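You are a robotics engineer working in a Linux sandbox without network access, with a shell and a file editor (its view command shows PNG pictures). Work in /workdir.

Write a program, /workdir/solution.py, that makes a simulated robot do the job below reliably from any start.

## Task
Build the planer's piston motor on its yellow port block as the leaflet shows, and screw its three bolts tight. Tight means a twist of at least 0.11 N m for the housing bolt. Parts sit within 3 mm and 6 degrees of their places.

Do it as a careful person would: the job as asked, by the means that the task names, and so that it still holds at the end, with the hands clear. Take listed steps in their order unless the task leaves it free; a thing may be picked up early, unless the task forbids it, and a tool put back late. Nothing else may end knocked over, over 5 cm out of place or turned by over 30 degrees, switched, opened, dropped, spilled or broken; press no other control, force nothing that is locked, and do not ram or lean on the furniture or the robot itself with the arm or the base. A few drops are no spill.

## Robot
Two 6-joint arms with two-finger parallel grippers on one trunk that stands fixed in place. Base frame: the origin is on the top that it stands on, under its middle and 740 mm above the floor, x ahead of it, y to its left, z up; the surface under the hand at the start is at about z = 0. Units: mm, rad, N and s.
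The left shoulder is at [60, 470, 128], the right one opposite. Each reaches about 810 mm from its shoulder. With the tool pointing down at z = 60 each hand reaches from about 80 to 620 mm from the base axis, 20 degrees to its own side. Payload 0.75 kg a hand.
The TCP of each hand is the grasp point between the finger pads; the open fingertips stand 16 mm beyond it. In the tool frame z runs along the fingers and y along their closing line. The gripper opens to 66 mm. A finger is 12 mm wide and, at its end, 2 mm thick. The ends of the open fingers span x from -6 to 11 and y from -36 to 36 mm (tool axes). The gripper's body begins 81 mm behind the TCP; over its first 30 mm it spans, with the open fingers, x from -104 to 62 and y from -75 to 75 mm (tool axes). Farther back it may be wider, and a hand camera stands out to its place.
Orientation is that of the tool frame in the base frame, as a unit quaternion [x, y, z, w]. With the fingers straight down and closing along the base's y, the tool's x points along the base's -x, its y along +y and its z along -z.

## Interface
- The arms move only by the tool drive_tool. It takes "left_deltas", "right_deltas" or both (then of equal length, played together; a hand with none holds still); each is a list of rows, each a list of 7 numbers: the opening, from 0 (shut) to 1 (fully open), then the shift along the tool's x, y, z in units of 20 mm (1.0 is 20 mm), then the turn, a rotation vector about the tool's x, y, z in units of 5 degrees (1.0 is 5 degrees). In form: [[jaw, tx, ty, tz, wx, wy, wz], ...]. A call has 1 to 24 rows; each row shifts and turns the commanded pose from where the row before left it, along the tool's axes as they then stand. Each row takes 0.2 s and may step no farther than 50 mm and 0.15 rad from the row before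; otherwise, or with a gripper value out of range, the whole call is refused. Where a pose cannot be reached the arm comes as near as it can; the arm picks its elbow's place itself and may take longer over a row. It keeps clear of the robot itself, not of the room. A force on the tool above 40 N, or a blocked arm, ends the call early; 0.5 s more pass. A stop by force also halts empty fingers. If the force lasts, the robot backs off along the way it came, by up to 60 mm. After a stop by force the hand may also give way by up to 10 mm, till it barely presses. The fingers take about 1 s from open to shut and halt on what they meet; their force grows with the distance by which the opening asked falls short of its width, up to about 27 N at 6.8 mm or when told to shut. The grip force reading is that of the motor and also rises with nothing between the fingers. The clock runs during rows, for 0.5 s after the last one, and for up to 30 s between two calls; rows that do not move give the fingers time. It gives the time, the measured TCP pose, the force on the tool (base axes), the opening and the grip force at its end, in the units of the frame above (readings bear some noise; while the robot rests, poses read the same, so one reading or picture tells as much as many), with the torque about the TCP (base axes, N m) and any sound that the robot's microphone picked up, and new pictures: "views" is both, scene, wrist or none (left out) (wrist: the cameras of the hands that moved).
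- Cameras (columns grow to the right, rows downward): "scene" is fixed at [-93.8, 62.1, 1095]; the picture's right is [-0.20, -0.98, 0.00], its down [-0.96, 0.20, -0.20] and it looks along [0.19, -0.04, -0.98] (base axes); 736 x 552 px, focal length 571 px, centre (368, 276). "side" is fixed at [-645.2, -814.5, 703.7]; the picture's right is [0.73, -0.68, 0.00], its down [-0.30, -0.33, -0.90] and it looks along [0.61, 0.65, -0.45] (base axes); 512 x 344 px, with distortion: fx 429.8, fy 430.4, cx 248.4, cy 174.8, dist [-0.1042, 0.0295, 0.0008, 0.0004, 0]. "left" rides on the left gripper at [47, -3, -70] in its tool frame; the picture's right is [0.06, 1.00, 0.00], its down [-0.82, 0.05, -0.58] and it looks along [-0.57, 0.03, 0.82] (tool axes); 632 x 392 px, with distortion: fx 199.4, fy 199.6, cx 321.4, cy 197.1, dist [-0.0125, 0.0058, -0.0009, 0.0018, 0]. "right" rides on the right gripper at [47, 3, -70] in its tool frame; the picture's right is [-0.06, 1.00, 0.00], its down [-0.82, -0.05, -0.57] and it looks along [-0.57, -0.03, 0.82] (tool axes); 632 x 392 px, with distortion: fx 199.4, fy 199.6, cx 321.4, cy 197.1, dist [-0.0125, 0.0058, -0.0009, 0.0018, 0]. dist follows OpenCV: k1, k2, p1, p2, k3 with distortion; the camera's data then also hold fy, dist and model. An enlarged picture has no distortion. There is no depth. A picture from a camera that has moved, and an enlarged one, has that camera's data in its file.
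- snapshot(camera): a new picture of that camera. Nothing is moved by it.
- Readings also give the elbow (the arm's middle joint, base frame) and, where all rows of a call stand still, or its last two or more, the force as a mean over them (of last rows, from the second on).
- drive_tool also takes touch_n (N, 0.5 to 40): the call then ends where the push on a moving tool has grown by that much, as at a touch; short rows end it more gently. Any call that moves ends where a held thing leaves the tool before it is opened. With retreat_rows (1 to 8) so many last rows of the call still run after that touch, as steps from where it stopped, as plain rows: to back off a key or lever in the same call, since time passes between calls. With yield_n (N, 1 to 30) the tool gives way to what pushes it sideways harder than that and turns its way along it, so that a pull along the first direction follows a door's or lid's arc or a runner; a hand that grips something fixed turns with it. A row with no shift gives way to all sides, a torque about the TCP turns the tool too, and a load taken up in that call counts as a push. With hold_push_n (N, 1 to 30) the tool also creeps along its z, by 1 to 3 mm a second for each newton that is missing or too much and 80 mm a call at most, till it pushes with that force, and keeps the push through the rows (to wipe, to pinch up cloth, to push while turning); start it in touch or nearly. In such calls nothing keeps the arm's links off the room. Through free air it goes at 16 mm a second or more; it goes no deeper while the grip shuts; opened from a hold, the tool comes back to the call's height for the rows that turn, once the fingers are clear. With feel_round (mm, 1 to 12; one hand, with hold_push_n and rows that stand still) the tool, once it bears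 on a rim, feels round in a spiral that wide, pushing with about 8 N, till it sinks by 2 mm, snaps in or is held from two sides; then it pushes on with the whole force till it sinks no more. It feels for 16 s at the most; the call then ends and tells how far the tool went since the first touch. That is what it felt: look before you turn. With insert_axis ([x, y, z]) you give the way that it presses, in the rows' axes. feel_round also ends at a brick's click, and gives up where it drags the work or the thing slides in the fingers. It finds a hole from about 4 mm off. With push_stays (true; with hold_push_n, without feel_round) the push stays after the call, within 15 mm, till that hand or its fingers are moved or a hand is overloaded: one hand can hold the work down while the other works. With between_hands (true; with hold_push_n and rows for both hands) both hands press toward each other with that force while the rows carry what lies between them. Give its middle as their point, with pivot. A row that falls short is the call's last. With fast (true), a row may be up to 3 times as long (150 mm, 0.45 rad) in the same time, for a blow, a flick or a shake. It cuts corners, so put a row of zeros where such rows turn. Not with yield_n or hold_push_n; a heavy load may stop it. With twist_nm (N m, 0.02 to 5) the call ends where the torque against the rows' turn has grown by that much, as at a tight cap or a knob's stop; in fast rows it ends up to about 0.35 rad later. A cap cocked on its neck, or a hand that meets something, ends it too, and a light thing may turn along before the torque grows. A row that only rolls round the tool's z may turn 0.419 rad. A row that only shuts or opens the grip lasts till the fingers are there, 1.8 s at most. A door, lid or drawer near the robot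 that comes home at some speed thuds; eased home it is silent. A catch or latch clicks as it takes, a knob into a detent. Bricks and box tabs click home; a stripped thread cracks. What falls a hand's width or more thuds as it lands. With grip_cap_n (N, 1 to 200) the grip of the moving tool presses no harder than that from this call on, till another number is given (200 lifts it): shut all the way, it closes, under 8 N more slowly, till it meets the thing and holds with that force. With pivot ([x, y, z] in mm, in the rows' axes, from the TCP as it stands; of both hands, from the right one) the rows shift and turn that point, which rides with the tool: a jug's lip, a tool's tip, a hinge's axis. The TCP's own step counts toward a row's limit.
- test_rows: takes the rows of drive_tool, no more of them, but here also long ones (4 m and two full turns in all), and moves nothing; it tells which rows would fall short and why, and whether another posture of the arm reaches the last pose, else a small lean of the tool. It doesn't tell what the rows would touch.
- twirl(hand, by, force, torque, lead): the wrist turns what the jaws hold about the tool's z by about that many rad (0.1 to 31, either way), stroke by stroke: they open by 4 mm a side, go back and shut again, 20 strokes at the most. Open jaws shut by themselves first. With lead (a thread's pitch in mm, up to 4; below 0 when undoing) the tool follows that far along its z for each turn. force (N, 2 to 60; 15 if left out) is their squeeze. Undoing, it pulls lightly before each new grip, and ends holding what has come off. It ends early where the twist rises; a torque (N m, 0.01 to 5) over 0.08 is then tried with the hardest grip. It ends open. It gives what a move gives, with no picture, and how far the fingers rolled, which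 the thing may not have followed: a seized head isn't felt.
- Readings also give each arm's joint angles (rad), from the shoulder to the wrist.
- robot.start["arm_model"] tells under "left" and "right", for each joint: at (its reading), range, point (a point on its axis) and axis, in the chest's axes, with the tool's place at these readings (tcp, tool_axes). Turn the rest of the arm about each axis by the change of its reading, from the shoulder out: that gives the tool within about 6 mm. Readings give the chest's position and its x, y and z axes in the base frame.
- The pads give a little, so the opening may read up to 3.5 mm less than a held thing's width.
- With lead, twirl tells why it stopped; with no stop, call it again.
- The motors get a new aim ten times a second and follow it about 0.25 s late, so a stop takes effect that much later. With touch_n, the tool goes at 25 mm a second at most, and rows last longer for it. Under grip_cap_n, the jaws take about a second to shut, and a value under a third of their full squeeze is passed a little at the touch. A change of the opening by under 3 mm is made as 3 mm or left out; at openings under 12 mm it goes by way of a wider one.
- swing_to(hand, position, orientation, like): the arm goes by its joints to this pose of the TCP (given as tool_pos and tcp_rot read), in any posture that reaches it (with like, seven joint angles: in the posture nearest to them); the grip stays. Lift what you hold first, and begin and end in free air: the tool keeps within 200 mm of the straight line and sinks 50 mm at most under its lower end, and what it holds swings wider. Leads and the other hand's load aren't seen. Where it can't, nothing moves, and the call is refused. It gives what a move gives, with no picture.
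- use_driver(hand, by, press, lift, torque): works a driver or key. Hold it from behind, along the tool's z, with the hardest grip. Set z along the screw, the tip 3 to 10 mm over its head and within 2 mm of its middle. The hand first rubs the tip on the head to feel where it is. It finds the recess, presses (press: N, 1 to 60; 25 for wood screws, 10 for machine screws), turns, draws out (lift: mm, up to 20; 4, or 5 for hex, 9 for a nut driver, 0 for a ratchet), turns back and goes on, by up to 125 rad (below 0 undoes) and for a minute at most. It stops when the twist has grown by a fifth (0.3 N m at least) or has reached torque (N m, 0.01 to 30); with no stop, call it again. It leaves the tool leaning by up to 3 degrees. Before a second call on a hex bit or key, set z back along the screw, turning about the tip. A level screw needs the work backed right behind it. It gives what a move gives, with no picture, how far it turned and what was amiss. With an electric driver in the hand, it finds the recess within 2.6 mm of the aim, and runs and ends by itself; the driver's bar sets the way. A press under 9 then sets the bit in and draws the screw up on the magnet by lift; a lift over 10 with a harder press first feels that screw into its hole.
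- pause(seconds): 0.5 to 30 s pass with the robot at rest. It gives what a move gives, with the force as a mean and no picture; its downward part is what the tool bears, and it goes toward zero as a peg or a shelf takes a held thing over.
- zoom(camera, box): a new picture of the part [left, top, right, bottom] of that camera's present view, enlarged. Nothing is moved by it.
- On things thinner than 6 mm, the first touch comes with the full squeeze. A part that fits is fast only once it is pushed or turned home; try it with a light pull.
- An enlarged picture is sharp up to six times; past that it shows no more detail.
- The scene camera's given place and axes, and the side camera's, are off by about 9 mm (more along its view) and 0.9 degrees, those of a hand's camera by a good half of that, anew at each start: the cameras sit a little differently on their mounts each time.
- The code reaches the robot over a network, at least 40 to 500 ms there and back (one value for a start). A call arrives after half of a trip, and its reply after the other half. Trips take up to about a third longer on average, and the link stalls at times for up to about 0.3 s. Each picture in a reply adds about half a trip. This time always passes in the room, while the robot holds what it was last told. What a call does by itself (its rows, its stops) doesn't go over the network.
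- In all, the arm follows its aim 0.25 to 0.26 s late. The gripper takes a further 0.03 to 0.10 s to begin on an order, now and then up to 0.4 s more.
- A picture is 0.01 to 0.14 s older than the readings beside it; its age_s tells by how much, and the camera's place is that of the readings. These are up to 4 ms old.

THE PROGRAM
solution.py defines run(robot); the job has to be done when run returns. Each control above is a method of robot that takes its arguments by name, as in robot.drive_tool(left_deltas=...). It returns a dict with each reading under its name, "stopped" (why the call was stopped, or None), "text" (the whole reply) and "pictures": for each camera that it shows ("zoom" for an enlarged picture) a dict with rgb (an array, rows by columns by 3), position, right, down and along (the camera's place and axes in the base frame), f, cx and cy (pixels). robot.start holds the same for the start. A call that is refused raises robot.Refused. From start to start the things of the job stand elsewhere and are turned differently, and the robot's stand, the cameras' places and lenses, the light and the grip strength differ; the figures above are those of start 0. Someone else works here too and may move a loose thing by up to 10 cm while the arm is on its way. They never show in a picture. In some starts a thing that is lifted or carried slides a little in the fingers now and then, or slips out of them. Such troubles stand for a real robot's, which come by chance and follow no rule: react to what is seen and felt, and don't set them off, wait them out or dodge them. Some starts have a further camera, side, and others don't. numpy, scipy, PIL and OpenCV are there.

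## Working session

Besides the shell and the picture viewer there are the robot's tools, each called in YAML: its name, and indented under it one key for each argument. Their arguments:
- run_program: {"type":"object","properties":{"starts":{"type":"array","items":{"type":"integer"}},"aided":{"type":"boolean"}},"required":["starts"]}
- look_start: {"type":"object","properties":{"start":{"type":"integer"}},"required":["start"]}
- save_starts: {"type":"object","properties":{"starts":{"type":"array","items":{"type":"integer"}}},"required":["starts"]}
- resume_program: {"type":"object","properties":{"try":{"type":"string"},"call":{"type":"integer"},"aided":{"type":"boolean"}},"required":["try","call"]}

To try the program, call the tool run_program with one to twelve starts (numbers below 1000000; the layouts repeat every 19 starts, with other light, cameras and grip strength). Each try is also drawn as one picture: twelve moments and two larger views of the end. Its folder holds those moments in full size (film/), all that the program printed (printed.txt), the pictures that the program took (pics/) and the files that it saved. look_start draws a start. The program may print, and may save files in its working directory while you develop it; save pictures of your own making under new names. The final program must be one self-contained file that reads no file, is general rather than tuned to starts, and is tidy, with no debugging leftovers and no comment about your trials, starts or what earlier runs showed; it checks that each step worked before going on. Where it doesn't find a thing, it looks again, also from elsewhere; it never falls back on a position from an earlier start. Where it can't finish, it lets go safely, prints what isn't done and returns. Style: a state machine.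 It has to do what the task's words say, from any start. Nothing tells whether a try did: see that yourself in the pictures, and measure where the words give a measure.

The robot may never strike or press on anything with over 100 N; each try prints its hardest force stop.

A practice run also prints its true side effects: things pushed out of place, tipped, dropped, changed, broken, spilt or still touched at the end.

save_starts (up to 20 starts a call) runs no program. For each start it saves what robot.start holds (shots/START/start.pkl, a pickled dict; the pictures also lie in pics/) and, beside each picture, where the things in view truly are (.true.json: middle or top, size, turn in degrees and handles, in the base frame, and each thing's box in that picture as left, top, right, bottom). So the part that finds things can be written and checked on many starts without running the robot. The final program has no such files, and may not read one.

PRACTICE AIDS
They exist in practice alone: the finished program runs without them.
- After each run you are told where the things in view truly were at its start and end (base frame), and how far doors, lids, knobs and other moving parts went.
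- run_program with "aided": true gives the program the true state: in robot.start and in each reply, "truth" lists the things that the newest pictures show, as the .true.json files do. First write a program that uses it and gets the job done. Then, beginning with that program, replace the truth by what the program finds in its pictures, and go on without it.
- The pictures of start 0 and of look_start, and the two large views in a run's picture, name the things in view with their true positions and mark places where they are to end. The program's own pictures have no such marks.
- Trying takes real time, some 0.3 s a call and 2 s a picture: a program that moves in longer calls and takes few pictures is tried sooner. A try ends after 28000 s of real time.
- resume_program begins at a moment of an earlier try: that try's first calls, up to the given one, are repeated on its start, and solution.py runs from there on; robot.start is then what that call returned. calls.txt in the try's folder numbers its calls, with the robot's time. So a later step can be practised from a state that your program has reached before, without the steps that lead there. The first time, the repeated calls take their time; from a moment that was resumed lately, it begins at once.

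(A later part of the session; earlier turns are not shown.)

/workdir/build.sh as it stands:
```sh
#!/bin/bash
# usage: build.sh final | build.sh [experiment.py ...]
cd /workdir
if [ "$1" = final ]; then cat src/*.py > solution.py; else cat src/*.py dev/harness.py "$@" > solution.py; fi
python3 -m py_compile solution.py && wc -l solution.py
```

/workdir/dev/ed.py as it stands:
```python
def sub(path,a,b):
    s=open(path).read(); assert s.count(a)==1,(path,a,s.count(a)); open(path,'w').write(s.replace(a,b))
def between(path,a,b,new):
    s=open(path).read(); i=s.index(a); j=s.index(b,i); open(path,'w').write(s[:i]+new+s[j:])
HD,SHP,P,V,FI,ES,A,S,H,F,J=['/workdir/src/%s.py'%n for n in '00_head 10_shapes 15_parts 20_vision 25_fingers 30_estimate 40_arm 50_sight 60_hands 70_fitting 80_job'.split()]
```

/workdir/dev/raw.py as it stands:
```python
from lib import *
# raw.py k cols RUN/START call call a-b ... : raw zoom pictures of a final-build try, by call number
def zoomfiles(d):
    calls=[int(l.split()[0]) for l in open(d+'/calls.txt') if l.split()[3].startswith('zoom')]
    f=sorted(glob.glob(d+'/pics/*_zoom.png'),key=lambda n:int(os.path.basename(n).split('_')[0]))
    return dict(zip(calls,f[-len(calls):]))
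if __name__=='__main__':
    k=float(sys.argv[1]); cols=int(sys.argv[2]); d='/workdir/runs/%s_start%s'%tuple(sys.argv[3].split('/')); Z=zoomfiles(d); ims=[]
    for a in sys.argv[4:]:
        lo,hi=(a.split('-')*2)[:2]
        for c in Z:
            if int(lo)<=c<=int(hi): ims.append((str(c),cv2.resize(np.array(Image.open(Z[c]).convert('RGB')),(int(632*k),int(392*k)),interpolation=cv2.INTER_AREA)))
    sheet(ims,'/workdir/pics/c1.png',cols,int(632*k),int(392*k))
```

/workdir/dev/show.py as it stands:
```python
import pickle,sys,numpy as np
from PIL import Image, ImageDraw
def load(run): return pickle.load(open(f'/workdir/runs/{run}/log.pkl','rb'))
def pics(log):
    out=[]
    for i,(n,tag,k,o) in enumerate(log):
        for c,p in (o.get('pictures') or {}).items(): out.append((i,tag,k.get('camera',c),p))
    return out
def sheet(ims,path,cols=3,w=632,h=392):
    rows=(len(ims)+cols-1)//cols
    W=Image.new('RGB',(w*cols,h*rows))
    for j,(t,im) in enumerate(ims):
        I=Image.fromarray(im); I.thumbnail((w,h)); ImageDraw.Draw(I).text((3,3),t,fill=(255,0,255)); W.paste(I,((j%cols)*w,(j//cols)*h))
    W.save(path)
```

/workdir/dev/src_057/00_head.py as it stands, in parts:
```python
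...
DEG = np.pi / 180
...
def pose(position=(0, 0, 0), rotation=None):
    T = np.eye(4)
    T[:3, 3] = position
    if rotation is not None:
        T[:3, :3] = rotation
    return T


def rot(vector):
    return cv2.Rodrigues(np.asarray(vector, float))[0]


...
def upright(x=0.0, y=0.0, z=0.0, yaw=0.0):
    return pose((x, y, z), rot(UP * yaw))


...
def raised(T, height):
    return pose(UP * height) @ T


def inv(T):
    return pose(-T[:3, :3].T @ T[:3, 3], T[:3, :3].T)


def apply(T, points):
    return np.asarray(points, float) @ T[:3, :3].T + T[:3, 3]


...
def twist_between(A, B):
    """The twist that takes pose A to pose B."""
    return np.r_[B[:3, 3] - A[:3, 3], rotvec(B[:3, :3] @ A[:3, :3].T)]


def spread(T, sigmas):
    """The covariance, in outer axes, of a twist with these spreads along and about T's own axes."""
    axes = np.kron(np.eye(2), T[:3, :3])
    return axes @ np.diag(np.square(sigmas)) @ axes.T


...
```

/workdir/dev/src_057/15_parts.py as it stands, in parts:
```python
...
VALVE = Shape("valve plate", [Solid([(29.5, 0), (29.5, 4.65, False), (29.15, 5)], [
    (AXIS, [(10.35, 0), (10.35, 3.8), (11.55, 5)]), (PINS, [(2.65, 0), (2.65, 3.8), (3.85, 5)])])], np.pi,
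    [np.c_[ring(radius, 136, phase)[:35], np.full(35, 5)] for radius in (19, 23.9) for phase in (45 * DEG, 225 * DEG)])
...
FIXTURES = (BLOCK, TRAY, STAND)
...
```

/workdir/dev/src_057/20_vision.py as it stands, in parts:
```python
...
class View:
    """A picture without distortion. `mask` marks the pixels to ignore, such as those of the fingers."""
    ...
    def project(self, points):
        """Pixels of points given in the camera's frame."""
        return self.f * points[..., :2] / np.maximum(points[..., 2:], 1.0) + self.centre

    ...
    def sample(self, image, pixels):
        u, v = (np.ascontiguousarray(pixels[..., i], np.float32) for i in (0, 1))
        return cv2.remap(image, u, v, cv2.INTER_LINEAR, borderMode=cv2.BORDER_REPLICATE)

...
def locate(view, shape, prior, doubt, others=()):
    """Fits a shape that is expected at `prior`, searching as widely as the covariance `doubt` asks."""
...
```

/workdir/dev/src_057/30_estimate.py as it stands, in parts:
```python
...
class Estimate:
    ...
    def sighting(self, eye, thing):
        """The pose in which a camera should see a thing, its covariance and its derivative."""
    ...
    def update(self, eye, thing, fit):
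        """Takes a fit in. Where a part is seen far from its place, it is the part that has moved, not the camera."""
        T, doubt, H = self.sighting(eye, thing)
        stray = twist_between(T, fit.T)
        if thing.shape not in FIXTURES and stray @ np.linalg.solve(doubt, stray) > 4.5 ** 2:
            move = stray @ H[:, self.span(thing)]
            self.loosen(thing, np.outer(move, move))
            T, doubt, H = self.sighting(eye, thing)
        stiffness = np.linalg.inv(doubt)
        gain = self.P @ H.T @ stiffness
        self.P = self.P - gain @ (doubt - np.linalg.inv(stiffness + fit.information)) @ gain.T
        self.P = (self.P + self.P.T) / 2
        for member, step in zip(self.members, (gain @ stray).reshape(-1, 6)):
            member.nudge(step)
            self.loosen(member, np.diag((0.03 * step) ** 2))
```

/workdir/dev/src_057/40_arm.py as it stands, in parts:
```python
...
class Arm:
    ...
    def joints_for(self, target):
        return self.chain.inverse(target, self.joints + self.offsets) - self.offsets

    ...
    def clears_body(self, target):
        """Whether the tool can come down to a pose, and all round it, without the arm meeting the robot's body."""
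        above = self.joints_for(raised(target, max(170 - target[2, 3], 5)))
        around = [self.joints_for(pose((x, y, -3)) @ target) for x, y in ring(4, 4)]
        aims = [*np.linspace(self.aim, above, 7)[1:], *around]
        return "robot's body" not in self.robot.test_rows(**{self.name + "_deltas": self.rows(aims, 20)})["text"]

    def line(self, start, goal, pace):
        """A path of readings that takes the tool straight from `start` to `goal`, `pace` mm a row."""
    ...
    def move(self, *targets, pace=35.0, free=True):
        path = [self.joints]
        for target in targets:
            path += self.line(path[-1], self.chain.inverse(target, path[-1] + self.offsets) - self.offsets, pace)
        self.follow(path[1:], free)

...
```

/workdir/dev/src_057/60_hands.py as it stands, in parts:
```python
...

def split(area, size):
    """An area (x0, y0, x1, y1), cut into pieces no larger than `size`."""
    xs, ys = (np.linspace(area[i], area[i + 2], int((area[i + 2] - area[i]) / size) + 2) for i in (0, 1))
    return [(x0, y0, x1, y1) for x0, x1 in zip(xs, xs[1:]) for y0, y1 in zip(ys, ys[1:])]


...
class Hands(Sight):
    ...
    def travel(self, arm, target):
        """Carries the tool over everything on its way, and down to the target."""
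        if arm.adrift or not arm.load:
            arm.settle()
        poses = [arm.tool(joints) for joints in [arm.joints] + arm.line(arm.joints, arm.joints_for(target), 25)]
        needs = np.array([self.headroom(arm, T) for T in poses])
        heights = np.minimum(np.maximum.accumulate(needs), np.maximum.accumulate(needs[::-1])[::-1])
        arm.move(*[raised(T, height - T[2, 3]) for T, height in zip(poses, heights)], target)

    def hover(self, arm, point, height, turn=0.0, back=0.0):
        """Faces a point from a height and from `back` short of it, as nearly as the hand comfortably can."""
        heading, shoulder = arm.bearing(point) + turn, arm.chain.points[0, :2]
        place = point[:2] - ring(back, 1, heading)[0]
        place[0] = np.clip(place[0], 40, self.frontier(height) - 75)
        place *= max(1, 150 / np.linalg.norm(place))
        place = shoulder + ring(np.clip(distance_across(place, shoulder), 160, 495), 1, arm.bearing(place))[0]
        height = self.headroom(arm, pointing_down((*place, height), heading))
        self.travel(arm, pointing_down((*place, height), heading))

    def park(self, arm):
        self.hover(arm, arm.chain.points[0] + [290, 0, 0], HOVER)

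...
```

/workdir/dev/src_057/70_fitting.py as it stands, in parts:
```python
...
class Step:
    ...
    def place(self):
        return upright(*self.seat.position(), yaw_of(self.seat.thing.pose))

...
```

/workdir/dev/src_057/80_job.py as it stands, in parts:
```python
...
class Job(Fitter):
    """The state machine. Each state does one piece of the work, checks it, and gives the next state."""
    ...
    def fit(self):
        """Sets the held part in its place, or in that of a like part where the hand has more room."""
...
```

```bash
cd /workdir/dev; cat > t_sym.py <<'EOF'
from lib import *
from raw import zoomfiles
def V(f):
    p=json.load(open(f[:-4]+'.json')); p['rgb']=np.array(Image.open(f).convert('RGB')); return View(p)
Z=zoomfiles('/workdir/runs/057_start69'); v=V(Z[59]); cam=v.given
best=None
for yaw in np.arange(0,180,10)*DEG:
  for dx in(-8,0,8):
    for dy in(-8,0,8):
        T=inv(cam)@upright(75+dx,145+dy,13.5,yaw)
        f=locate(v,VALVE,T,spread(T,[6,6,6,.05,.05,.15]))
        if best is None or f.support>best.support: best=f
  if best.support>.7: break
print(best.support)
g=np.arange(-33,33,1/8); Pn=np.dstack([*np.meshgrid(g,g[::-1]),np.full((len(g),)*2,5.)])
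im=v.sample(v.rgb,v.project(apply(best.T,Pn))); r=im[::-1,::-1]
Image.fromarray(np.hstack([im,r,(im//2+r//2)])).save('/workdir/pics/sym.png')
EOF
time python3 t_sym.py
```

```text
0.6496599447461243
real	0m57.688s
user	0m57.129s
sys	0m0.105s
```

View /workdir/pics/sym.png

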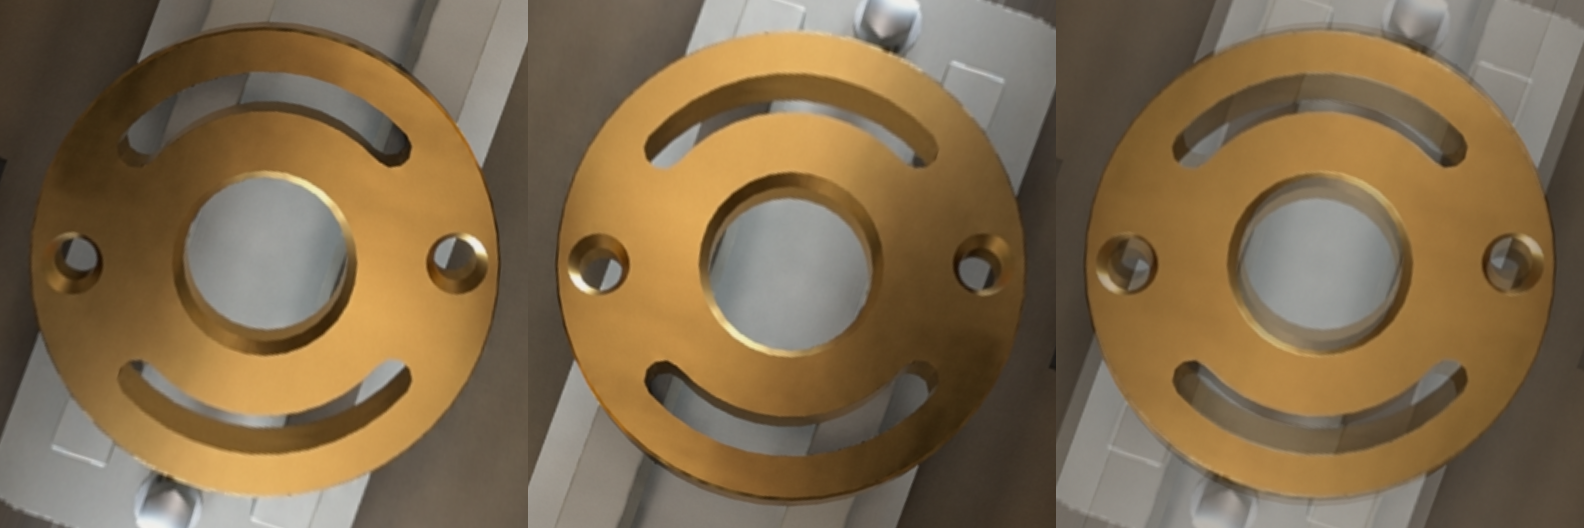

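```bash
cd /workdir/dev; python3 - <<'EOF'
from ed import *
sub(ES,'''        """Takes a fit in. Where a part is seen far from its place, it is the part that has moved, not the camera."""
        T, doubt, H = self.sighting(eye, thing)
        stray = twist_between(T, fit.T)
        if thing.shape not in FIXTURES and stray @ np.linalg.solve(doubt, stray) > 4.5 ** 2:
''','''        """Takes a fit in. Where a hand sees a part far from its place, it is the part that has moved, not the arm."""
        T, doubt, H = self.sighting(eye, thing)
        stray = twist_between(T, fit.T)
        if isinstance(eye, Arm) and thing.shape not in FIXTURES and stray @ np.linalg.solve(doubt, stray) > 4.5 ** 2:
''')
sub(H,'''def split(area, size):''','''def off_trunk(place):
    """The nearest place to (x, y) at which a hand can turn freely beside the robot's trunk."""
    return place[:2] * max(1, 150 / np.linalg.norm(place[:2]))


def split(area, size):''')
sub(H,'''        """Carries the tool over everything on its way, and down to the target."""
''','''        """Carries the tool over everything on its way and round the trunk, and down to the target."""
''')
sub(H,'''arm.line(arm.joints, arm.joints_for(target), 25)]
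''','''arm.line(arm.joints, arm.joints_for(target), 25)]
        for T in poses[1:-1]:
            T[:2, 3] = off_trunk(T[:3, 3])
''')
sub(H,'''        place *= max(1, 150 / np.linalg.norm(place))
''','''        place = off_trunk(place)
''')
EOF
cat > x_trunk.py <<'EOF'

def dev_main(rob):
    import json,glob
    job=Job(rob); arm=job.arms[0]
    for a in job.arms: job.park(a)
    calls=[int(l.split()[0]) for l in open('/workdir/runs/057_start69/calls.txt') if l.split()[3]=='zoom']
    fs=sorted(glob.glob('/workdir/runs/057_start69/pics/*_zoom.json'),key=lambda n:int(os.path.basename(n).split('_')[0]))
    Z=dict(zip(calls,fs))
    def tool(c):
        p=json.load(open(Z[c])); return pose(p['position'],Rotation.from_matrix(np.array([p['right'],p['down'],p['along']]).T).as_matrix())@inv(arm.mount)
    A,B=raised(tool(110),40),raised(tool(137),30)
    print(A[:3,3],B[:3,3])
    new=globals()['off_trunk']
    for name,f in(('old',lambda p:p[:2]),('new',new)):
        for dx,dy,dyaw in((0,0,0),(-15,0,0.3),(10,-8,-0.3)):
            a=pose((dx,dy,0))@A; a[:3,:3]=rot([0,0,dyaw])@a[:3,:3]
            globals()['off_trunk']=new
            try:
                job.park(arm); 
                if not arm.clears_body(a): print(name,dx,dy,'start not clear'); continue
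                job.travel(arm,a)
                globals()['off_trunk']=f
                e0=np.linalg.norm(arm.tool()[:3,3]-a[:3,3])
                job.travel(arm,B); print(name,dx,dy,'ok %.1f %.1f'%(e0,np.linalg.norm(arm.tool()[:3,3]-B[:3,3])))
            except Trouble as t: print(name,dx,dy,'TROUBLE',t,arm.tool()[:3,3]); arm.move(pose((20,40,10))@arm.tool())
    globals()['off_trunk']=new; job.park(arm)
EOF
cd ..; ./build.sh dev/x_trunk.py
```

```text
2307 solution.py
```

run_program:
  starts: [69]

```text
start 69: the program ran to its end; ended at 184 s after 75 calls; force stops 0; side effects: none; picture: runs/059_start69/film.png
truly, at the start (base frame, mm): valve plate middle [75.0, 145.0, 16.0], turned -70.0 degrees; cylinder barrel middle [162.0, 155.0, 24.0], turned -85.0 degrees; ball guide middle [320.0, 139.0, 7.0], turned -119.0 degrees; piston retainer middle [75.0, 235.0, 15.0], turned -90.0 degrees; motor piston middle [59.0, -169.0, 29.0], turned -90.0 degrees; motor piston middle [59.0, -215.0, 29.0], turned -90.0 degrees; motor piston middle [59.0, -261.0, 29.0], turned -90.0 degrees; motor piston middle [105.0, -169.0, 29.0], turned -90.0 degrees; motor piston middle [105.0, -215.0, 29.0], turned -90.0 degrees; motor piston middle [105.0, -261.0, 29.0], turned -90.0 degrees; motor piston middle [151.0, -169.0, 29.0], turned -90.0 degrees; motor piston middle [151.0, -215.0, 29.0], turned -90.0 degrees; motor piston middle [151.0, -261.0, 29.0], turned -90.0 degrees; drive shaft middle [250.0, -166.0, 58.0], turned -90.0 degrees; thrust plate middle [75.0, 325.0, 16.0], turned -90.0 degrees; motor housing middle [283.0, 315.0, 49.0], turned -48.0 degrees
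truly, at the end (base frame, mm): valve plate middle [75.0, 145.0, 16.0], turned -70.0 degrees; cylinder barrel middle [162.0, 155.0, 24.0], turned -85.0 degrees; ball guide middle [320.0, 139.0, 7.0], turned -119.0 degrees; piston retainer middle [75.0, 235.0, 15.0], turned -90.0 degrees; motor piston middle [59.0, -169.0, 29.0], turned -90.0 degrees; motor piston middle [59.0, -215.0, 29.0], turned -90.0 degrees; motor piston middle [59.0, -261.0, 29.0], turned -90.0 degrees; motor piston middle [105.0, -169.0, 29.0], turned -90.0 degrees; motor piston middle [105.0, -215.0, 29.0], turned -90.0 degrees; motor piston middle [105.0, -261.0, 29.0], turned -90.0 degrees; motor piston middle [151.0, -169.0, 29.0], turned -90.0 degrees; motor piston middle [151.0, -215.0, 29.0], turned -90.0 degrees; motor piston middle [151.0, -261.0, 29.0], turned -90.0 degrees; drive shaft middle [250.0, -166.0, 58.0], turned -90.0 degrees; thrust plate middle [75.0, 325.0, 16.0], turned -90.0 degrees; motor housing middle [283.0, 315.0, 49.0], turned -48.0 degrees
[ 17.88 115.7   61.54] [206.48 -10.42 131.07]
old 0 0 TROUBLE the arm fell short [ 49.79  97.42 147.1 ]
old -15 0 TROUBLE the arm fell short [ 25.79 103.91 145.42]
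old 10 -8 TROUBLE the arm fell short [ 64.31  86.14 152.91]
new 0 0 ok 2.4 3.7
new -15 0 ok 2.8 1.0
new 10 -8 ok 0.5 1.0
calls 75 wall 96 cpu 2
```

```bash
cd /workdir; ./build.sh final; diff solution.py dev/solution_057.py
```

```text
2139 solution.py
749c749
<         """Takes a fit in. Where a hand sees a part far from its place, it is the part that has moved, not the arm."""
---
>         """Takes a fit in. Where a part is seen far from its place, it is the part that has moved, not the camera."""
752c752
<         if isinstance(eye, Arm) and thing.shape not in FIXTURES and stray @ np.linalg.solve(doubt, stray) > 4.5 ** 2:
---
>         if thing.shape not in FIXTURES and stray @ np.linalg.solve(doubt, stray) > 4.5 ** 2:
1347,1351d1346
< def off_trunk(place):
<     """The nearest place to (x, y) at which a hand can turn freely beside the robot's trunk."""
<     return place[:2] * max(1, 150 / np.linalg.norm(place[:2]))
< 
< 
1454c1449
<         """Carries the tool over everything on its way and round the trunk, and down to the target."""
---
>         """Carries the tool over everything on its way, and down to the target."""
1458,1459d1452
<         for T in poses[1:-1]:
<             T[:2, 3] = off_trunk(T[:3, 3])
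1469c1462
<         place = off_trunk(place)
---
>         place *= max(1, 150 / np.linalg.norm(place))
```

```bash
cd /workdir; awk 'length>120' solution.py | wc -l; grep -n -i -E "harness|dev_main|open\(|pickle|truth" solution.py | head; cp solution.py dev/solution_060.py; cp -r src dev/src_060
```

```text
0
```

run_program:
  starts: [80,81,82,83,84,85,86,87,88,89,90,91]

```text
start 80: the program ran to its end; ended at 2023 s after 1125 calls; force stops 0; side effects: none; picture: runs/060_start80/film.png
truly, at the start (base frame, mm): valve plate middle [75.0, 145.0, 16.0], turned -70.0 degrees; cylinder barrel middle [165.0, 177.0, 24.0], turned -84.0 degrees; ball guide middle [237.0, 138.0, 7.0], turned -82.0 degrees; piston retainer middle [75.0, 235.0, 15.0], turned -90.0 degrees; motor piston middle [59.0, -169.0, 29.0], turned -90.0 degrees; motor piston middle [59.0, -215.0, 29.0], turned -90.0 degrees; motor piston middle [59.0, -261.0, 29.0], turned -90.0 degrees; motor piston middle [105.0, -169.0, 29.0], turned -90.0 degrees; motor piston middle [105.0, -215.0, 29.0], turned -90.0 degrees; motor piston middle [105.0, -261.0, 29.0], turned -90.0 degrees; motor piston middle [151.0, -169.0, 29.0], turned -90.0 degrees; motor piston middle [151.0, -215.0, 29.0], turned -90.0 degrees; motor piston middle [151.0, -261.0, 29.0], turned -90.0 degrees; drive shaft middle [250.0, -166.0, 58.0], turned -90.0 degrees; thrust plate middle [75.0, 325.0, 16.0], turned -90.0 degrees; motor housing middle [255.0, 313.0, 49.0], turned -98.0 degrees
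truly, at the end (base frame, mm): cylinder barrel middle [210.0, 0.0, 77.0], turned -89.0 degrees; ball guide middle [210.0, 0.0, 100.0], turned -89.0 degrees; piston retainer middle [210.0, 0.0, 103.0], turned -90.0 degrees; motor piston middle [199.0, -19.0, 85.0], turned -83.0 degrees; motor piston middle [214.0, -21.0, 85.0], turned -170.0 degrees; motor piston middle [226.0, -13.0, 85.0], turned -141.0 degrees; motor piston middle [199.0, 19.0, 85.0], turned -135.0 degrees; motor piston middle [189.0, 7.0, 85.0], turned -94.0 degrees; motor piston middle [190.0, -7.0, 85.0], turned -95.0 degrees; motor piston middle [232.0, 0.0, 85.0], turned -100.0 degrees; motor piston middle [226.0, 14.0, 85.0], turned -44.0 degrees; motor piston middle [213.0, 21.0, 85.0], turned -21.0 degrees; drive shaft middle [210.0, 0.0, 108.0], turned -10.0 degrees; thrust plate middle [209.0, 0.0, 112.0], turned -13.0 degrees; motor housing middle [218.0, 0.0, 93.0], turned -90.0 degrees; housing bolt middle [257.0, 0.0, 85.0], turned -50.0 degrees
Trouble: stopped in row 8 (right hand): the held thing left the tool; the commanded pose is now the measured one
Trouble: the drive shaft is not seen in the fingers
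Trouble: stopped in row 7 (right hand): the held thing left the tool; the commanded pose is now the measured one
The motor is built and its bolts are tight.

start 81: the program ran to its end; ended at 1511 s after 703 calls; force stops 0; side effects: none; picture: runs/060_start81/film.png
truly, at the start (base frame, mm): valve plate middle [75.0, 145.0, 16.0], turned -70.0 degrees; cylinder barrel middle [192.0, 155.0, 24.0], turned -79.0 degrees; ball guide middle [280.0, 202.0, 7.0], turned -82.0 degrees; piston retainer middle [75.0, 235.0, 15.0], turned -90.0 degrees; motor piston middle [59.0, -169.0, 29.0], turned -90.0 degrees; motor piston middle [59.0, -215.0, 29.0], turned -90.0 degrees; motor piston middle [59.0, -261.0, 29.0], turned -90.0 degrees; motor piston middle [105.0, -169.0, 29.0], turned -90.0 degrees; motor piston middle [105.0, -215.0, 29.0], turned -90.0 degrees; motor piston middle [105.0, -261.0, 29.0], turned -90.0 degrees; motor piston middle [151.0, -169.0, 29.0], turned -90.0 degrees; motor piston middle [151.0, -215.0, 29.0], turned -90.0 degrees; motor piston middle [151.0, -261.0, 29.0], turned -90.0 degrees; drive shaft middle [250.0, -166.0, 58.0], turned -90.0 degrees; thrust plate middle [75.0, 325.0, 16.0], turned -90.0 degrees; motor housing middle [301.0, 310.0, 49.0], turned -55.0 degrees
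truly, at the end (base frame, mm): valve plate middle [210.0, 0.0, 51.0], turned -89.0 degrees; cylinder barrel middle [233.0, 290.0, 30.0], turned -102.0 degrees; ball guide middle [294.0, 145.0, 8.0], turned -139.0 degrees; piston retainer middle [294.0, 145.0, 4.0], turned -74.0 degrees; motor piston middle [59.0, -169.0, 29.0], turned -90.0 degrees; motor piston middle [59.0, -215.0, 29.0], turned -90.0 degrees; motor piston middle [59.0, -261.0, 29.0], turned -90.0 degrees; motor piston middle [105.0, -169.0, 29.0], turned -90.0 degrees; motor piston middle [105.0, -215.0, 29.0], turned -90.0 degrees; motor piston middle [105.0, -261.0, 29.0], turned -90.0 degrees; motor piston middle [273.0, 139.0, 25.0], turned -53.0 degrees; motor piston middle [151.0, -215.0, 29.0], turned -90.0 degrees; motor piston middle [151.0, -261.0, 29.0], turned -90.0 degrees; drive shaft middle [250.0, -166.0, 58.0], turned -90.0 degrees; thrust plate middle [75.0, 325.0, 16.0], turned -90.0 degrees; motor housing middle [301.0, 311.0, 49.0], turned -56.0 degrees
Trouble: stopped in row 1 (right hand): the held thing left the tool; the commanded pose is now the measured one
Trouble: the piston is nowhere to be seen
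Not fitted: piston, piston, piston, piston, piston, piston, piston, piston, piston, drive shaft, thrust plate, motor housing, housing bolt, housing bolt, housing bolt
Bolts not tight: 3

start 82: the program ran to its end; ended at 2195 s after 1035 calls; force stops 0; side effects: none; picture: runs/060_start82/film.png
truly, at the start (base frame, mm): valve plate middle [75.0, 145.0, 16.0], turned -70.0 degrees; cylinder barrel middle [185.0, 140.0, 24.0], turned -82.0 degrees; ball guide middle [183.0, 206.0, 7.0], turned -90.0 degrees; piston retainer middle [75.0, 235.0, 15.0], turned -90.0 degrees; motor piston middle [59.0, -169.0, 29.0], turned -90.0 degrees; motor piston middle [59.0, -215.0, 29.0], turned -90.0 degrees; motor piston middle [59.0, -261.0, 29.0], turned -90.0 degrees; motor piston middle [105.0, -169.0, 29.0], turned -90.0 degrees; motor piston middle [105.0, -215.0, 29.0], turned -90.0 degrees; motor piston middle [105.0, -261.0, 29.0], turned -90.0 degrees; motor piston middle [151.0, -169.0, 29.0], turned -90.0 degrees; motor piston middle [151.0, -215.0, 29.0], turned -90.0 degrees; motor piston middle [151.0, -261.0, 29.0], turned -90.0 degrees; drive shaft middle [250.0, -166.0, 58.0], turned -90.0 degrees; thrust plate middle [75.0, 325.0, 16.0], turned -90.0 degrees; motor housing middle [276.0, 256.0, 49.0], turned -86.0 degrees
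truly, at the end (base frame, mm): valve plate middle [210.0, 0.0, 51.0], turned -90.0 degrees; cylinder barrel middle [210.0, 0.0, 77.0], turned -90.0 degrees; ball guide middle [210.0, 0.0, 100.0], turned -160.0 degrees; piston retainer middle [210.0, 0.0, 103.0], turned -50.0 degrees; motor piston middle [199.0, -19.0, 85.0], turned -80.0 degrees; motor piston middle [213.0, -22.0, 85.0], turned -90.0 degrees; motor piston middle [226.0, -14.0, 85.0], turned -141.0 degrees; motor piston middle [190.0, 7.0, 85.0], turned -100.0 degrees; motor piston middle [190.0, -7.0, 85.0], turned -93.0 degrees; motor piston middle [213.0, 21.0, 85.0], turned -92.0 degrees; drive shaft middle [210.0, 0.0, 108.0], turned -89.0 degrees; thrust plate middle [210.0, -1.0, 112.0], turned -72.0 degrees; motor housing middle [219.0, 0.0, 93.0], turned -90.0 degrees; housing bolt middle [257.0, 0.0, 85.0], turned -36.0 degrees; housing bolt middle [187.0, 41.0, 85.0], turned -44.0 degrees; housing bolt middle [186.0, -41.0, 85.0], turned -49.0 degrees
The motor is built and its bolts are tight.

start 83: the program ran to its end; ended at 2075 s after 1109 calls; force stops 0; side effects: none; picture: runs/060_start83/film.png
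truly, at the start (base frame, mm): valve plate middle [75.0, 145.0, 16.0], turned -70.0 degrees; cylinder barrel middle [194.0, 166.0, 24.0], turned -78.0 degrees; ball guide middle [263.0, 166.0, 7.0], turned -84.0 degrees; piston retainer middle [75.0, 235.0, 15.0], turned -90.0 degrees; motor piston middle [59.0, -169.0, 29.0], turned -90.0 degrees; motor piston middle [59.0, -215.0, 29.0], turned -90.0 degrees; motor piston middle [59.0, -261.0, 29.0], turned -90.0 degrees; motor piston middle [105.0, -169.0, 29.0], turned -90.0 degrees; motor piston middle [105.0, -215.0, 29.0], turned -90.0 degrees; motor piston middle [105.0, -261.0, 29.0], turned -90.0 degrees; motor piston middle [151.0, -169.0, 29.0], turned -90.0 degrees; motor piston middle [151.0, -215.0, 29.0], turned -90.0 degrees; motor piston middle [151.0, -261.0, 29.0], turned -90.0 degrees; drive shaft middle [250.0, -166.0, 58.0], turned -90.0 degrees; thrust plate middle [75.0, 325.0, 16.0], turned -90.0 degrees; motor housing middle [314.0, 314.0, 49.0], turned -95.0 degrees
truly, at the end (base frame, mm): valve plate middle [210.0, 0.0, 51.0], turned -90.0 degrees; cylinder barrel middle [210.0, 0.0, 77.0], turned -90.0 degrees; piston retainer middle [210.0, 0.0, 103.0], turned -90.0 degrees; motor piston middle [199.0, -19.0, 85.0], turned -80.0 degrees; motor piston middle [214.0, -21.0, 85.0], turned -40.0 degrees; motor piston middle [227.0, -14.0, 85.0], turned -142.0 degrees; motor piston middle [199.0, 18.0, 85.0], turned -136.0 degrees; motor piston middle [190.0, 7.0, 85.0], turned -98.0 degrees; motor piston middle [190.0, -8.0, 85.0], turned -98.0 degrees; motor piston middle [231.0, 0.0, 85.0], turned -102.0 degrees; motor piston middle [226.0, 14.0, 85.0], turned -76.0 degrees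; motor piston middle [214.0, 21.0, 85.0], turned -21.0 degrees; drive shaft middle [210.0, 0.0, 108.0], turned -90.0 degrees; thrust plate middle [210.0, 0.0, 112.0], turned -73.0 degrees; motor housing middle [219.0, 0.0, 93.0], turned -90.0 degrees; housing bolt middle [257.0, 0.0, 85.0], turned -19.0 degrees
Trouble: the ball guide is not where it should be
The motor is built and its bolts are tight.

start 84: the program ran to its end; ended at 2284 s after 1100 calls; force stops 0; side effects: none; picture: runs/060_start84/film.png
truly, at the start (base frame, mm): valve plate middle [75.0, 145.0, 16.0], turned -70.0 degrees; cylinder barrel middle [199.0, 162.0, 24.0], turned -87.0 degrees; ball guide middle [266.0, 154.0, 7.0], turned -113.0 degrees; piston retainer middle [75.0, 239.0, 15.0], turned -89.0 degrees; motor piston middle [59.0, -169.0, 29.0], turned -90.0 degrees; motor piston middle [59.0, -215.0, 29.0], turned -90.0 degrees; motor piston middle [59.0, -261.0, 29.0], turned -90.0 degrees; motor piston middle [105.0, -169.0, 29.0], turned -90.0 degrees; motor piston middle [105.0, -215.0, 29.0], turned -90.0 degrees; motor piston middle [105.0, -261.0, 29.0], turned -90.0 degrees; motor piston middle [151.0, -169.0, 29.0], turned -90.0 degrees; motor piston middle [151.0, -215.0, 29.0], turned -90.0 degrees; motor piston middle [151.0, -261.0, 29.0], turned -90.0 degrees; drive shaft middle [250.0, -166.0, 58.0], turned -90.0 degrees; thrust plate middle [75.0, 325.0, 16.0], turned -90.0 degrees; motor housing middle [295.0, 296.0, 49.0], turned -66.0 degrees
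truly, at the end (base frame, mm): valve plate middle [210.0, 0.0, 51.0], turned -90.0 degrees; cylinder barrel middle [210.0, 0.0, 77.0], turned -91.0 degrees; ball guide middle [210.0, 0.0, 100.0], turned -121.0 degrees; piston retainer middle [210.0, 0.0, 103.0], turned -91.0 degrees; motor piston middle [214.0, 21.0, 85.0], turned -111.0 degrees; motor piston middle [227.0, 14.0, 85.0], turned -106.0 degrees; motor piston middle [232.0, 0.0, 85.0], turned -109.0 degrees; motor piston middle [199.0, 19.0, 85.0], turned -105.0 degrees; motor piston middle [226.0, -13.0, 85.0], turned -103.0 degrees; motor piston middle [214.0, -21.0, 85.0], turned -75.0 degrees; drive shaft middle [210.0, 0.0, 108.0], turned -90.0 degrees; thrust plate middle [210.0, 0.0, 112.0], turned -69.0 degrees; motor housing middle [219.0, 0.0, 93.0], turned -90.0 degrees; housing bolt middle [257.0, 0.0, 85.0], turned -52.0 degrees; housing bolt middle [186.0, 41.0, 85.0], turned -39.0 degrees; housing bolt middle [186.0, -41.0, 85.0], turned -5.0 degrees
The motor is built and its bolts are tight.

start 85: the program ran to its end; ended at 2116 s after 1104 calls; force stops 0; side effects: none; picture: runs/060_start85/film.png
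truly, at the start (base frame, mm): valve plate middle [75.0, 145.0, 16.0], turned -70.0 degrees; cylinder barrel middle [167.0, 145.0, 24.0], turned -99.0 degrees; ball guide middle [278.0, 175.0, 7.0], turned -105.0 degrees; piston retainer middle [75.0, 235.0, 15.0], turned -90.0 degrees; motor piston middle [59.0, -169.0, 29.0], turned -90.0 degrees; motor piston middle [59.0, -215.0, 29.0], turned -90.0 degrees; motor piston middle [59.0, -261.0, 29.0], turned -90.0 degrees; motor piston middle [105.0, -169.0, 29.0], turned -90.0 degrees; motor piston middle [105.0, -215.0, 29.0], turned -90.0 degrees; motor piston middle [105.0, -261.0, 29.0], turned -90.0 degrees; motor piston middle [151.0, -169.0, 29.0], turned -90.0 degrees; motor piston middle [151.0, -215.0, 29.0], turned -90.0 degrees; motor piston middle [151.0, -261.0, 29.0], turned -90.0 degrees; drive shaft middle [250.0, -166.0, 58.0], turned -90.0 degrees; thrust plate middle [75.0, 325.0, 16.0], turned -90.0 degrees; motor housing middle [254.0, 289.0, 49.0], turned -57.0 degrees
truly, at the end (base frame, mm): valve plate middle [210.0, 0.0, 51.0], turned -90.0 degrees; cylinder barrel middle [210.0, 0.0, 77.0], turned -90.0 degrees; ball guide middle [210.0, 0.0, 100.0], turned -70.0 degrees; piston retainer middle [210.0, 0.0, 103.0], turned -90.0 degrees; motor piston middle [200.0, -18.0, 85.0], turned -100.0 degrees; motor piston middle [214.0, -21.0, 85.0], turned -110.0 degrees; motor piston middle [227.0, -13.0, 85.0], turned -111.0 degrees; motor piston middle [200.0, 19.0, 85.0], turned -99.0 degrees; motor piston middle [190.0, 8.0, 85.0], turned -99.0 degrees; motor piston middle [190.0, -7.0, 85.0], turned -93.0 degrees; motor piston middle [232.0, 0.0, 85.0], turned -95.0 degrees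; motor piston middle [227.0, 14.0, 85.0], turned -97.0 degrees; motor piston middle [214.0, 22.0, 85.0], turned -94.0 degrees; drive shaft middle [210.0, 1.0, 108.0], turned -90.0 degrees; thrust plate middle [211.0, 1.0, 112.0], turned -63.0 degrees; motor housing middle [219.0, 0.0, 93.0], turned -90.0 degrees
Trouble: stopped in row 7 (left hand): the held thing left the tool; the commanded pose is now the measured one
Trouble: stopped in row 7 (left hand): the held thing left the tool; the commanded pose is now the measured one
The motor is built and its bolts are tight.

start 86: the program ran to its end; ended at 1812 s after 1023 calls; force stops 0; side effects: none; picture: runs/060_start86/film.png
truly, at the start (base frame, mm): valve plate middle [75.0, 145.0, 16.0], turned -70.0 degrees; cylinder barrel middle [174.0, 145.0, 24.0], turned -101.0 degrees; ball guide middle [255.0, 147.0, 7.0], turned -67.0 degrees; piston retainer middle [75.0, 235.0, 15.0], turned -90.0 degrees; motor piston middle [59.0, -169.0, 29.0], turned -90.0 degrees; motor piston middle [59.0, -215.0, 29.0], turned -90.0 degrees; motor piston middle [59.0, -261.0, 29.0], turned -90.0 degrees; motor piston middle [105.0, -169.0, 29.0], turned -90.0 degrees; motor piston middle [105.0, -215.0, 29.0], turned -90.0 degrees; motor piston middle [105.0, -261.0, 29.0], turned -90.0 degrees; motor piston middle [151.0, -169.0, 29.0], turned -90.0 degrees; motor piston middle [151.0, -215.0, 29.0], turned -90.0 degrees; motor piston middle [151.0, -261.0, 29.0], turned -90.0 degrees; drive shaft middle [250.0, -166.0, 58.0], turned -90.0 degrees; thrust plate middle [75.0, 325.0, 16.0], turned -90.0 degrees; motor housing middle [273.0, 266.0, 49.0], turned -49.0 degrees
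truly, at the end (base frame, mm): valve plate middle [210.0, 0.0, 51.0], turned -90.0 degrees; cylinder barrel middle [210.0, 0.0, 77.0], turned -90.0 degrees; ball guide middle [210.0, 0.0, 100.0], turned -80.0 degrees; piston retainer middle [210.0, 0.0, 103.0], turned -90.0 degrees; motor piston middle [200.0, -18.0, 85.0], turned -109.0 degrees; motor piston middle [214.0, -21.0, 85.0], turned -111.0 degrees; motor piston middle [226.0, -14.0, 85.0], turned -111.0 degrees; motor piston middle [200.0, 18.0, 85.0], turned -95.0 degrees; motor piston middle [190.0, 7.0, 85.0], turned -95.0 degrees; motor piston middle [190.0, -7.0, 85.0], turned -95.0 degrees; motor piston middle [232.0, 0.0, 85.0], turned -103.0 degrees; motor piston middle [226.0, 14.0, 85.0], turned -107.0 degrees; motor piston middle [214.0, 21.0, 85.0], turned -75.0 degrees; drive shaft middle [210.0, 0.0, 108.0], turned -90.0 degrees; thrust plate middle [210.0, 0.0, 112.0], turned -21.0 degrees; motor housing middle [218.0, 1.0, 93.0], turned -90.0 degrees
The motor is built and its bolts are tight.

start 87: the program ran to its end; ended at 1887 s after 1042 calls; force stops 0; side effects: none; picture: runs/060_start87/film.png
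truly, at the start (base frame, mm): valve plate middle [75.0, 145.0, 16.0], turned -70.0 degrees; cylinder barrel middle [181.0, 143.0, 24.0], turned -92.0 degrees; ball guide middle [180.0, 211.0, 7.0], turned -93.0 degrees; piston retainer middle [75.0, 235.0, 15.0], turned -90.0 degrees; motor piston middle [59.0, -169.0, 29.0], turned -90.0 degrees; motor piston middle [59.0, -215.0, 29.0], turned -90.0 degrees; motor piston middle [59.0, -261.0, 29.0], turned -90.0 degrees; motor piston middle [105.0, -169.0, 29.0], turned -90.0 degrees; motor piston middle [105.0, -215.0, 29.0], turned -90.0 degrees; motor piston middle [105.0, -261.0, 29.0], turned -90.0 degrees; motor piston middle [151.0, -169.0, 29.0], turned -90.0 degrees; motor piston middle [151.0, -215.0, 29.0], turned -90.0 degrees; motor piston middle [151.0, -261.0, 29.0], turned -90.0 degrees; drive shaft middle [250.0, -166.0, 58.0], turned -90.0 degrees; thrust plate middle [75.0, 325.0, 16.0], turned -90.0 degrees; motor housing middle [182.0, 327.0, 49.0], turned -79.0 degrees
truly, at the end (base frame, mm): cylinder barrel middle [210.0, 0.0, 77.0], turned -90.0 degrees; ball guide middle [210.0, 0.0, 100.0], turned -120.0 degrees; piston retainer middle [210.0, 0.0, 103.0], turned -89.0 degrees; motor piston middle [199.0, -19.0, 85.0], turned -108.0 degrees; motor piston middle [214.0, -22.0, 85.0], turned -114.0 degrees; motor piston middle [227.0, -14.0, 85.0], turned -108.0 degrees; motor piston middle [199.0, 18.0, 85.0], turned -96.0 degrees; motor piston middle [190.0, 7.0, 85.0], turned -99.0 degrees; motor piston middle [190.0, -8.0, 85.0], turned -93.0 degrees; motor piston middle [232.0, 0.0, 85.0], turned -94.0 degrees; motor piston middle [227.0, 14.0, 85.0], turned -95.0 degrees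; motor piston middle [214.0, 21.0, 85.0], turned -88.0 degrees; drive shaft middle [210.0, 0.0, 108.0], turned -89.0 degrees; thrust plate middle [210.0, 0.0, 112.0], turned -76.0 degrees; motor housing middle [219.0, 0.0, 93.0], turned -90.0 degrees; housing bolt middle [257.0, 0.0, 85.0], turned -47.0 degrees
The motor is built and its bolts are tight.

start 88: the program ran to its end; ended at 4264 s after 2117 calls; force stops 0; side effects: none; picture: runs/060_start88/film.png
truly, at the start (base frame, mm): valve plate middle [75.0, 145.0, 16.0], turned -70.0 degrees; cylinder barrel middle [162.0, 155.0, 24.0], turned -85.0 degrees; ball guide middle [320.0, 139.0, 7.0], turned -119.0 degrees; piston retainer middle [75.0, 235.0, 15.0], turned -90.0 degrees; motor piston middle [59.0, -169.0, 29.0], turned -90.0 degrees; motor piston middle [59.0, -215.0, 29.0], turned -90.0 degrees; motor piston middle [59.0, -261.0, 29.0], turned -90.0 degrees; motor piston middle [105.0, -169.0, 29.0], turned -90.0 degrees; motor piston middle [105.0, -215.0, 29.0], turned -90.0 degrees; motor piston middle [105.0, -261.0, 29.0], turned -90.0 degrees; motor piston middle [151.0, -169.0, 29.0], turned -90.0 degrees; motor piston middle [151.0, -215.0, 29.0], turned -90.0 degrees; motor piston middle [151.0, -261.0, 29.0], turned -90.0 degrees; drive shaft middle [250.0, -166.0, 58.0], turned -90.0 degrees; thrust plate middle [75.0, 325.0, 16.0], turned -90.0 degrees; motor housing middle [283.0, 315.0, 49.0], turned -48.0 degrees
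truly, at the end (base frame, mm): valve plate middle [210.0, 0.0, 51.0], turned -89.0 degrees; cylinder barrel middle [210.0, 0.0, 77.0], turned -3.0 degrees; ball guide middle [210.0, 0.0, 100.0], turned -143.0 degrees; piston retainer middle [210.0, 0.0, 103.0], turned -83.0 degrees; motor piston middle [202.0, -20.0, 85.0], turned -102.0 degrees; motor piston middle [216.0, -21.0, 85.0], turned -113.0 degrees; motor piston middle [228.0, -12.0, 85.0], turned -111.0 degrees; motor piston middle [197.0, 17.0, 85.0], turned -134.0 degrees; motor piston middle [189.0, 4.0, 85.0], turned -101.0 degrees; motor piston middle [191.0, -10.0, 85.0], turned -97.0 degrees; motor piston middle [231.0, 2.0, 85.0], turned -93.0 degrees; motor piston middle [225.0, 15.0, 85.0], turned -53.0 degrees; motor piston middle [211.0, 21.0, 85.0], turned -106.0 degrees; drive shaft middle [210.0, 0.0, 108.0], turned -84.0 degrees; thrust plate middle [210.0, 0.0, 112.0], turned -118.0 degrees; motor housing middle [218.0, 0.0, 93.0], turned -90.0 degrees
Trouble: the piston does not go in
Trouble: the piston does not go in
Trouble: the piston does not go in
Trouble: the piston does not go in
Trouble: the piston is held up
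Trouble: the piston is held up
Trouble: the piston is held up
The motor is built and its bolts are tight.

start 89: the program ran to its end; ended at 2000 s after 1113 calls; force stops 0; side effects: none; picture: runs/060_start89/film.png
truly, at the start (base frame, mm): valve plate middle [75.0, 145.0, 16.0], turned -70.0 degrees; cylinder barrel middle [200.0, 166.0, 24.0], turned -98.0 degrees; ball guide middle [350.0, 127.0, 7.0], turned -95.0 degrees; piston retainer middle [75.0, 235.0, 15.0], turned -90.0 degrees; motor piston middle [59.0, -169.0, 29.0], turned -90.0 degrees; motor piston middle [59.0, -215.0, 29.0], turned -90.0 degrees; motor piston middle [59.0, -261.0, 29.0], turned -90.0 degrees; motor piston middle [105.0, -169.0, 29.0], turned -90.0 degrees; motor piston middle [105.0, -215.0, 29.0], turned -90.0 degrees; motor piston middle [105.0, -261.0, 29.0], turned -90.0 degrees; motor piston middle [151.0, -169.0, 29.0], turned -90.0 degrees; motor piston middle [151.0, -215.0, 29.0], turned -90.0 degrees; motor piston middle [151.0, -261.0, 29.0], turned -90.0 degrees; drive shaft middle [250.0, -166.0, 58.0], turned -90.0 degrees; thrust plate middle [75.0, 325.0, 16.0], turned -90.0 degrees; motor housing middle [295.0, 317.0, 49.0], turned -103.0 degrees
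truly, at the end (base frame, mm): valve plate middle [210.0, 0.0, 51.0], turned -90.0 degrees; cylinder barrel middle [210.0, 0.0, 77.0], turned -91.0 degrees; ball guide middle [210.0, 0.0, 100.0], turned -111.0 degrees; piston retainer middle [210.0, 0.0, 103.0], turned -91.0 degrees; motor piston middle [199.0, -19.0, 85.0], turned -83.0 degrees; motor piston middle [213.0, -21.0, 85.0], turned 177.0 degrees; motor piston middle [226.0, -14.0, 85.0], turned -144.0 degrees; motor piston middle [199.0, 18.0, 85.0], turned -140.0 degrees; motor piston middle [190.0, 8.0, 85.0], turned -97.0 degrees; motor piston middle [189.0, -7.0, 85.0], turned -102.0 degrees; motor piston middle [231.0, -1.0, 85.0], turned -102.0 degrees; motor piston middle [227.0, 13.0, 85.0], turned -76.0 degrees; motor piston middle [214.0, 21.0, 85.0], turned -3.0 degrees; drive shaft middle [210.0, 0.0, 108.0], turned -91.0 degrees; thrust plate middle [210.0, 0.0, 112.0], turned -70.0 degrees; motor housing middle [218.0, 0.0, 93.0], turned -91.0 degrees
The motor is built and its bolts are tight.

start 90: the program ran to its end; ended at 2180 s after 1126 calls; force stops 0; side effects: none; picture: runs/060_start90/film.png
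truly, at the start (base frame, mm): valve plate middle [75.0, 145.0, 16.0], turned -70.0 degrees; cylinder barrel middle [190.0, 170.0, 24.0], turned -74.0 degrees; ball guide middle [277.0, 121.0, 7.0], turned -89.0 degrees; piston retainer middle [75.0, 235.0, 15.0], turned -90.0 degrees; motor piston middle [59.0, -169.0, 29.0], turned -90.0 degrees; motor piston middle [59.0, -215.0, 29.0], turned -90.0 degrees; motor piston middle [59.0, -261.0, 29.0], turned -90.0 degrees; motor piston middle [105.0, -169.0, 29.0], turned -90.0 degrees; motor piston middle [105.0, -215.0, 29.0], turned -90.0 degrees; motor piston middle [105.0, -261.0, 29.0], turned -90.0 degrees; motor piston middle [151.0, -169.0, 29.0], turned -90.0 degrees; motor piston middle [151.0, -215.0, 29.0], turned -90.0 degrees; motor piston middle [151.0, -261.0, 29.0], turned -90.0 degrees; drive shaft middle [250.0, -166.0, 58.0], turned -90.0 degrees; thrust plate middle [75.0, 325.0, 16.0], turned -90.0 degrees; motor housing middle [231.0, 326.0, 49.0], turned -61.0 degrees
truly, at the end (base frame, mm): valve plate middle [210.0, 0.0, 51.0], turned -90.0 degrees; cylinder barrel middle [210.0, 0.0, 77.0], turned -91.0 degrees; ball guide middle [210.0, 0.0, 100.0], turned -100.0 degrees; piston retainer middle [210.0, 0.0, 103.0], turned -91.0 degrees; motor piston middle [215.0, 21.0, 85.0], turned -110.0 degrees; motor piston middle [227.0, 13.0, 85.0], turned -80.0 degrees; motor piston middle [232.0, -1.0, 85.0], turned -103.0 degrees; motor piston middle [190.0, -8.0, 85.0], turned -97.0 degrees; motor piston middle [190.0, 7.0, 85.0], turned -91.0 degrees; motor piston middle [200.0, 19.0, 85.0], turned -136.0 degrees; motor piston middle [227.0, -14.0, 85.0], turned -124.0 degrees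; motor piston middle [214.0, -22.0, 85.0], turned -87.0 degrees; motor piston middle [199.0, -19.0, 85.0], turned -46.0 degrees; drive shaft middle [210.0, 0.0, 108.0], turned -91.0 degrees; thrust plate middle [210.0, 0.0, 112.0], turned -67.0 degrees; motor housing middle [218.0, 0.0, 93.0], turned -91.0 degrees
Trouble: stopped in row 6 (right hand): the held thing left the tool; the commanded pose is now the measured one
Trouble: the housing bolt is held up
The motor is built and its bolts are tight.

start 91: the program ran to its end; ended at 2123 s after 1120 calls; force stops 0; side effects: none; picture: runs/060_start91/film.png
truly, at the start (base frame, mm): valve plate middle [75.0, 145.0, 16.0], turned -70.0 degrees; cylinder barrel middle [192.0, 136.0, 24.0], turned -96.0 degrees; ball guide middle [297.0, 188.0, 7.0], turned -79.0 degrees; piston retainer middle [75.0, 235.0, 15.0], turned -90.0 degrees; motor piston middle [59.0, -169.0, 29.0], turned -90.0 degrees; motor piston middle [59.0, -215.0, 29.0], turned -90.0 degrees; motor piston middle [59.0, -261.0, 29.0], turned -90.0 degrees; motor piston middle [105.0, -169.0, 29.0], turned -90.0 degrees; motor piston middle [105.0, -215.0, 29.0], turned -90.0 degrees; motor piston middle [105.0, -261.0, 29.0], turned -90.0 degrees; motor piston middle [151.0, -169.0, 29.0], turned -90.0 degrees; motor piston middle [151.0, -215.0, 29.0], turned -90.0 degrees; motor piston middle [151.0, -261.0, 29.0], turned -90.0 degrees; drive shaft middle [250.0, -166.0, 58.0], turned -90.0 degrees; thrust plate middle [75.0, 325.0, 16.0], turned -90.0 degrees; motor housing middle [245.0, 288.0, 49.0], turned -66.0 degrees
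truly, at the end (base frame, mm): valve plate middle [210.0, 0.0, 51.0], turned -90.0 degrees; cylinder barrel middle [210.0, 0.0, 77.0], turned -89.0 degrees; ball guide middle [210.0, 0.0, 100.0], turned -89.0 degrees; piston retainer middle [210.0, 0.0, 103.0], turned -89.0 degrees; motor piston middle [199.0, -18.0, 85.0], turned -109.0 degrees; motor piston middle [214.0, -21.0, 85.0], turned 180.0 degrees; motor piston middle [227.0, -13.0, 85.0], turned -129.0 degrees; motor piston middle [199.0, 19.0, 85.0], turned -92.0 degrees; motor piston middle [189.0, 8.0, 85.0], turned -96.0 degrees; motor piston middle [190.0, -7.0, 85.0], turned -95.0 degrees; motor piston middle [231.0, 0.0, 85.0], turned -100.0 degrees; motor piston middle [226.0, 15.0, 85.0], turned -84.0 degrees; motor piston middle [213.0, 22.0, 85.0], turned -73.0 degrees; drive shaft middle [210.0, 0.0, 108.0], turned -89.0 degrees; thrust plate middle [210.0, -1.0, 112.0], turned -80.0 degrees; motor housing middle [218.0, 0.0, 93.0], turned -90.0 degrees
Trouble: the valve plate does not reach its seat
The motor is built and its bolts are tight.
```

```bash
cd /workdir; cmp solution.py dev/solution_060.py && echo same; cd dev; awk '$4=="zoom"{printf "%s ",$1}' ../runs/060_start81/calls.txt | cut -c1-700; echo; python3 raw.py 0.5 5 060/81 55-215
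```

```text
same
5 6 7 8 9 10 11 17 18 21 24 27 30 33 36 39 40 46 47 50 53 57 59 62 66 69 74 77 81 85 87 91 94 97 99 102 106 110 113 117 119 123 126 129 133 137 139 143 146 149 152 155 159 166 168 171 174 177 183 191 200 201 204 205 208 209 212 213 216 217 220 221 224 225 228 229 232 233 236 237 240 241 244 245 248 249 252 253 256 257 260 261 267 268 271 272 275 276 279 280 283 284 290 291 294 295 298 299 305 306 309 310 313 314 317 318 321 322 325 326 329 330 335 336 339 340 343 344 347 348 351 352 355 356 359 360 365 366 372 373 379 380 383 384 387 388 391 392 395 396 402 403 408 409 415 416 419 420 423 424 427 428 431 432 437 438 443 444 447 448 451 452 458 459 466 467 474 475 478 479 482 483 486 487 490 
```

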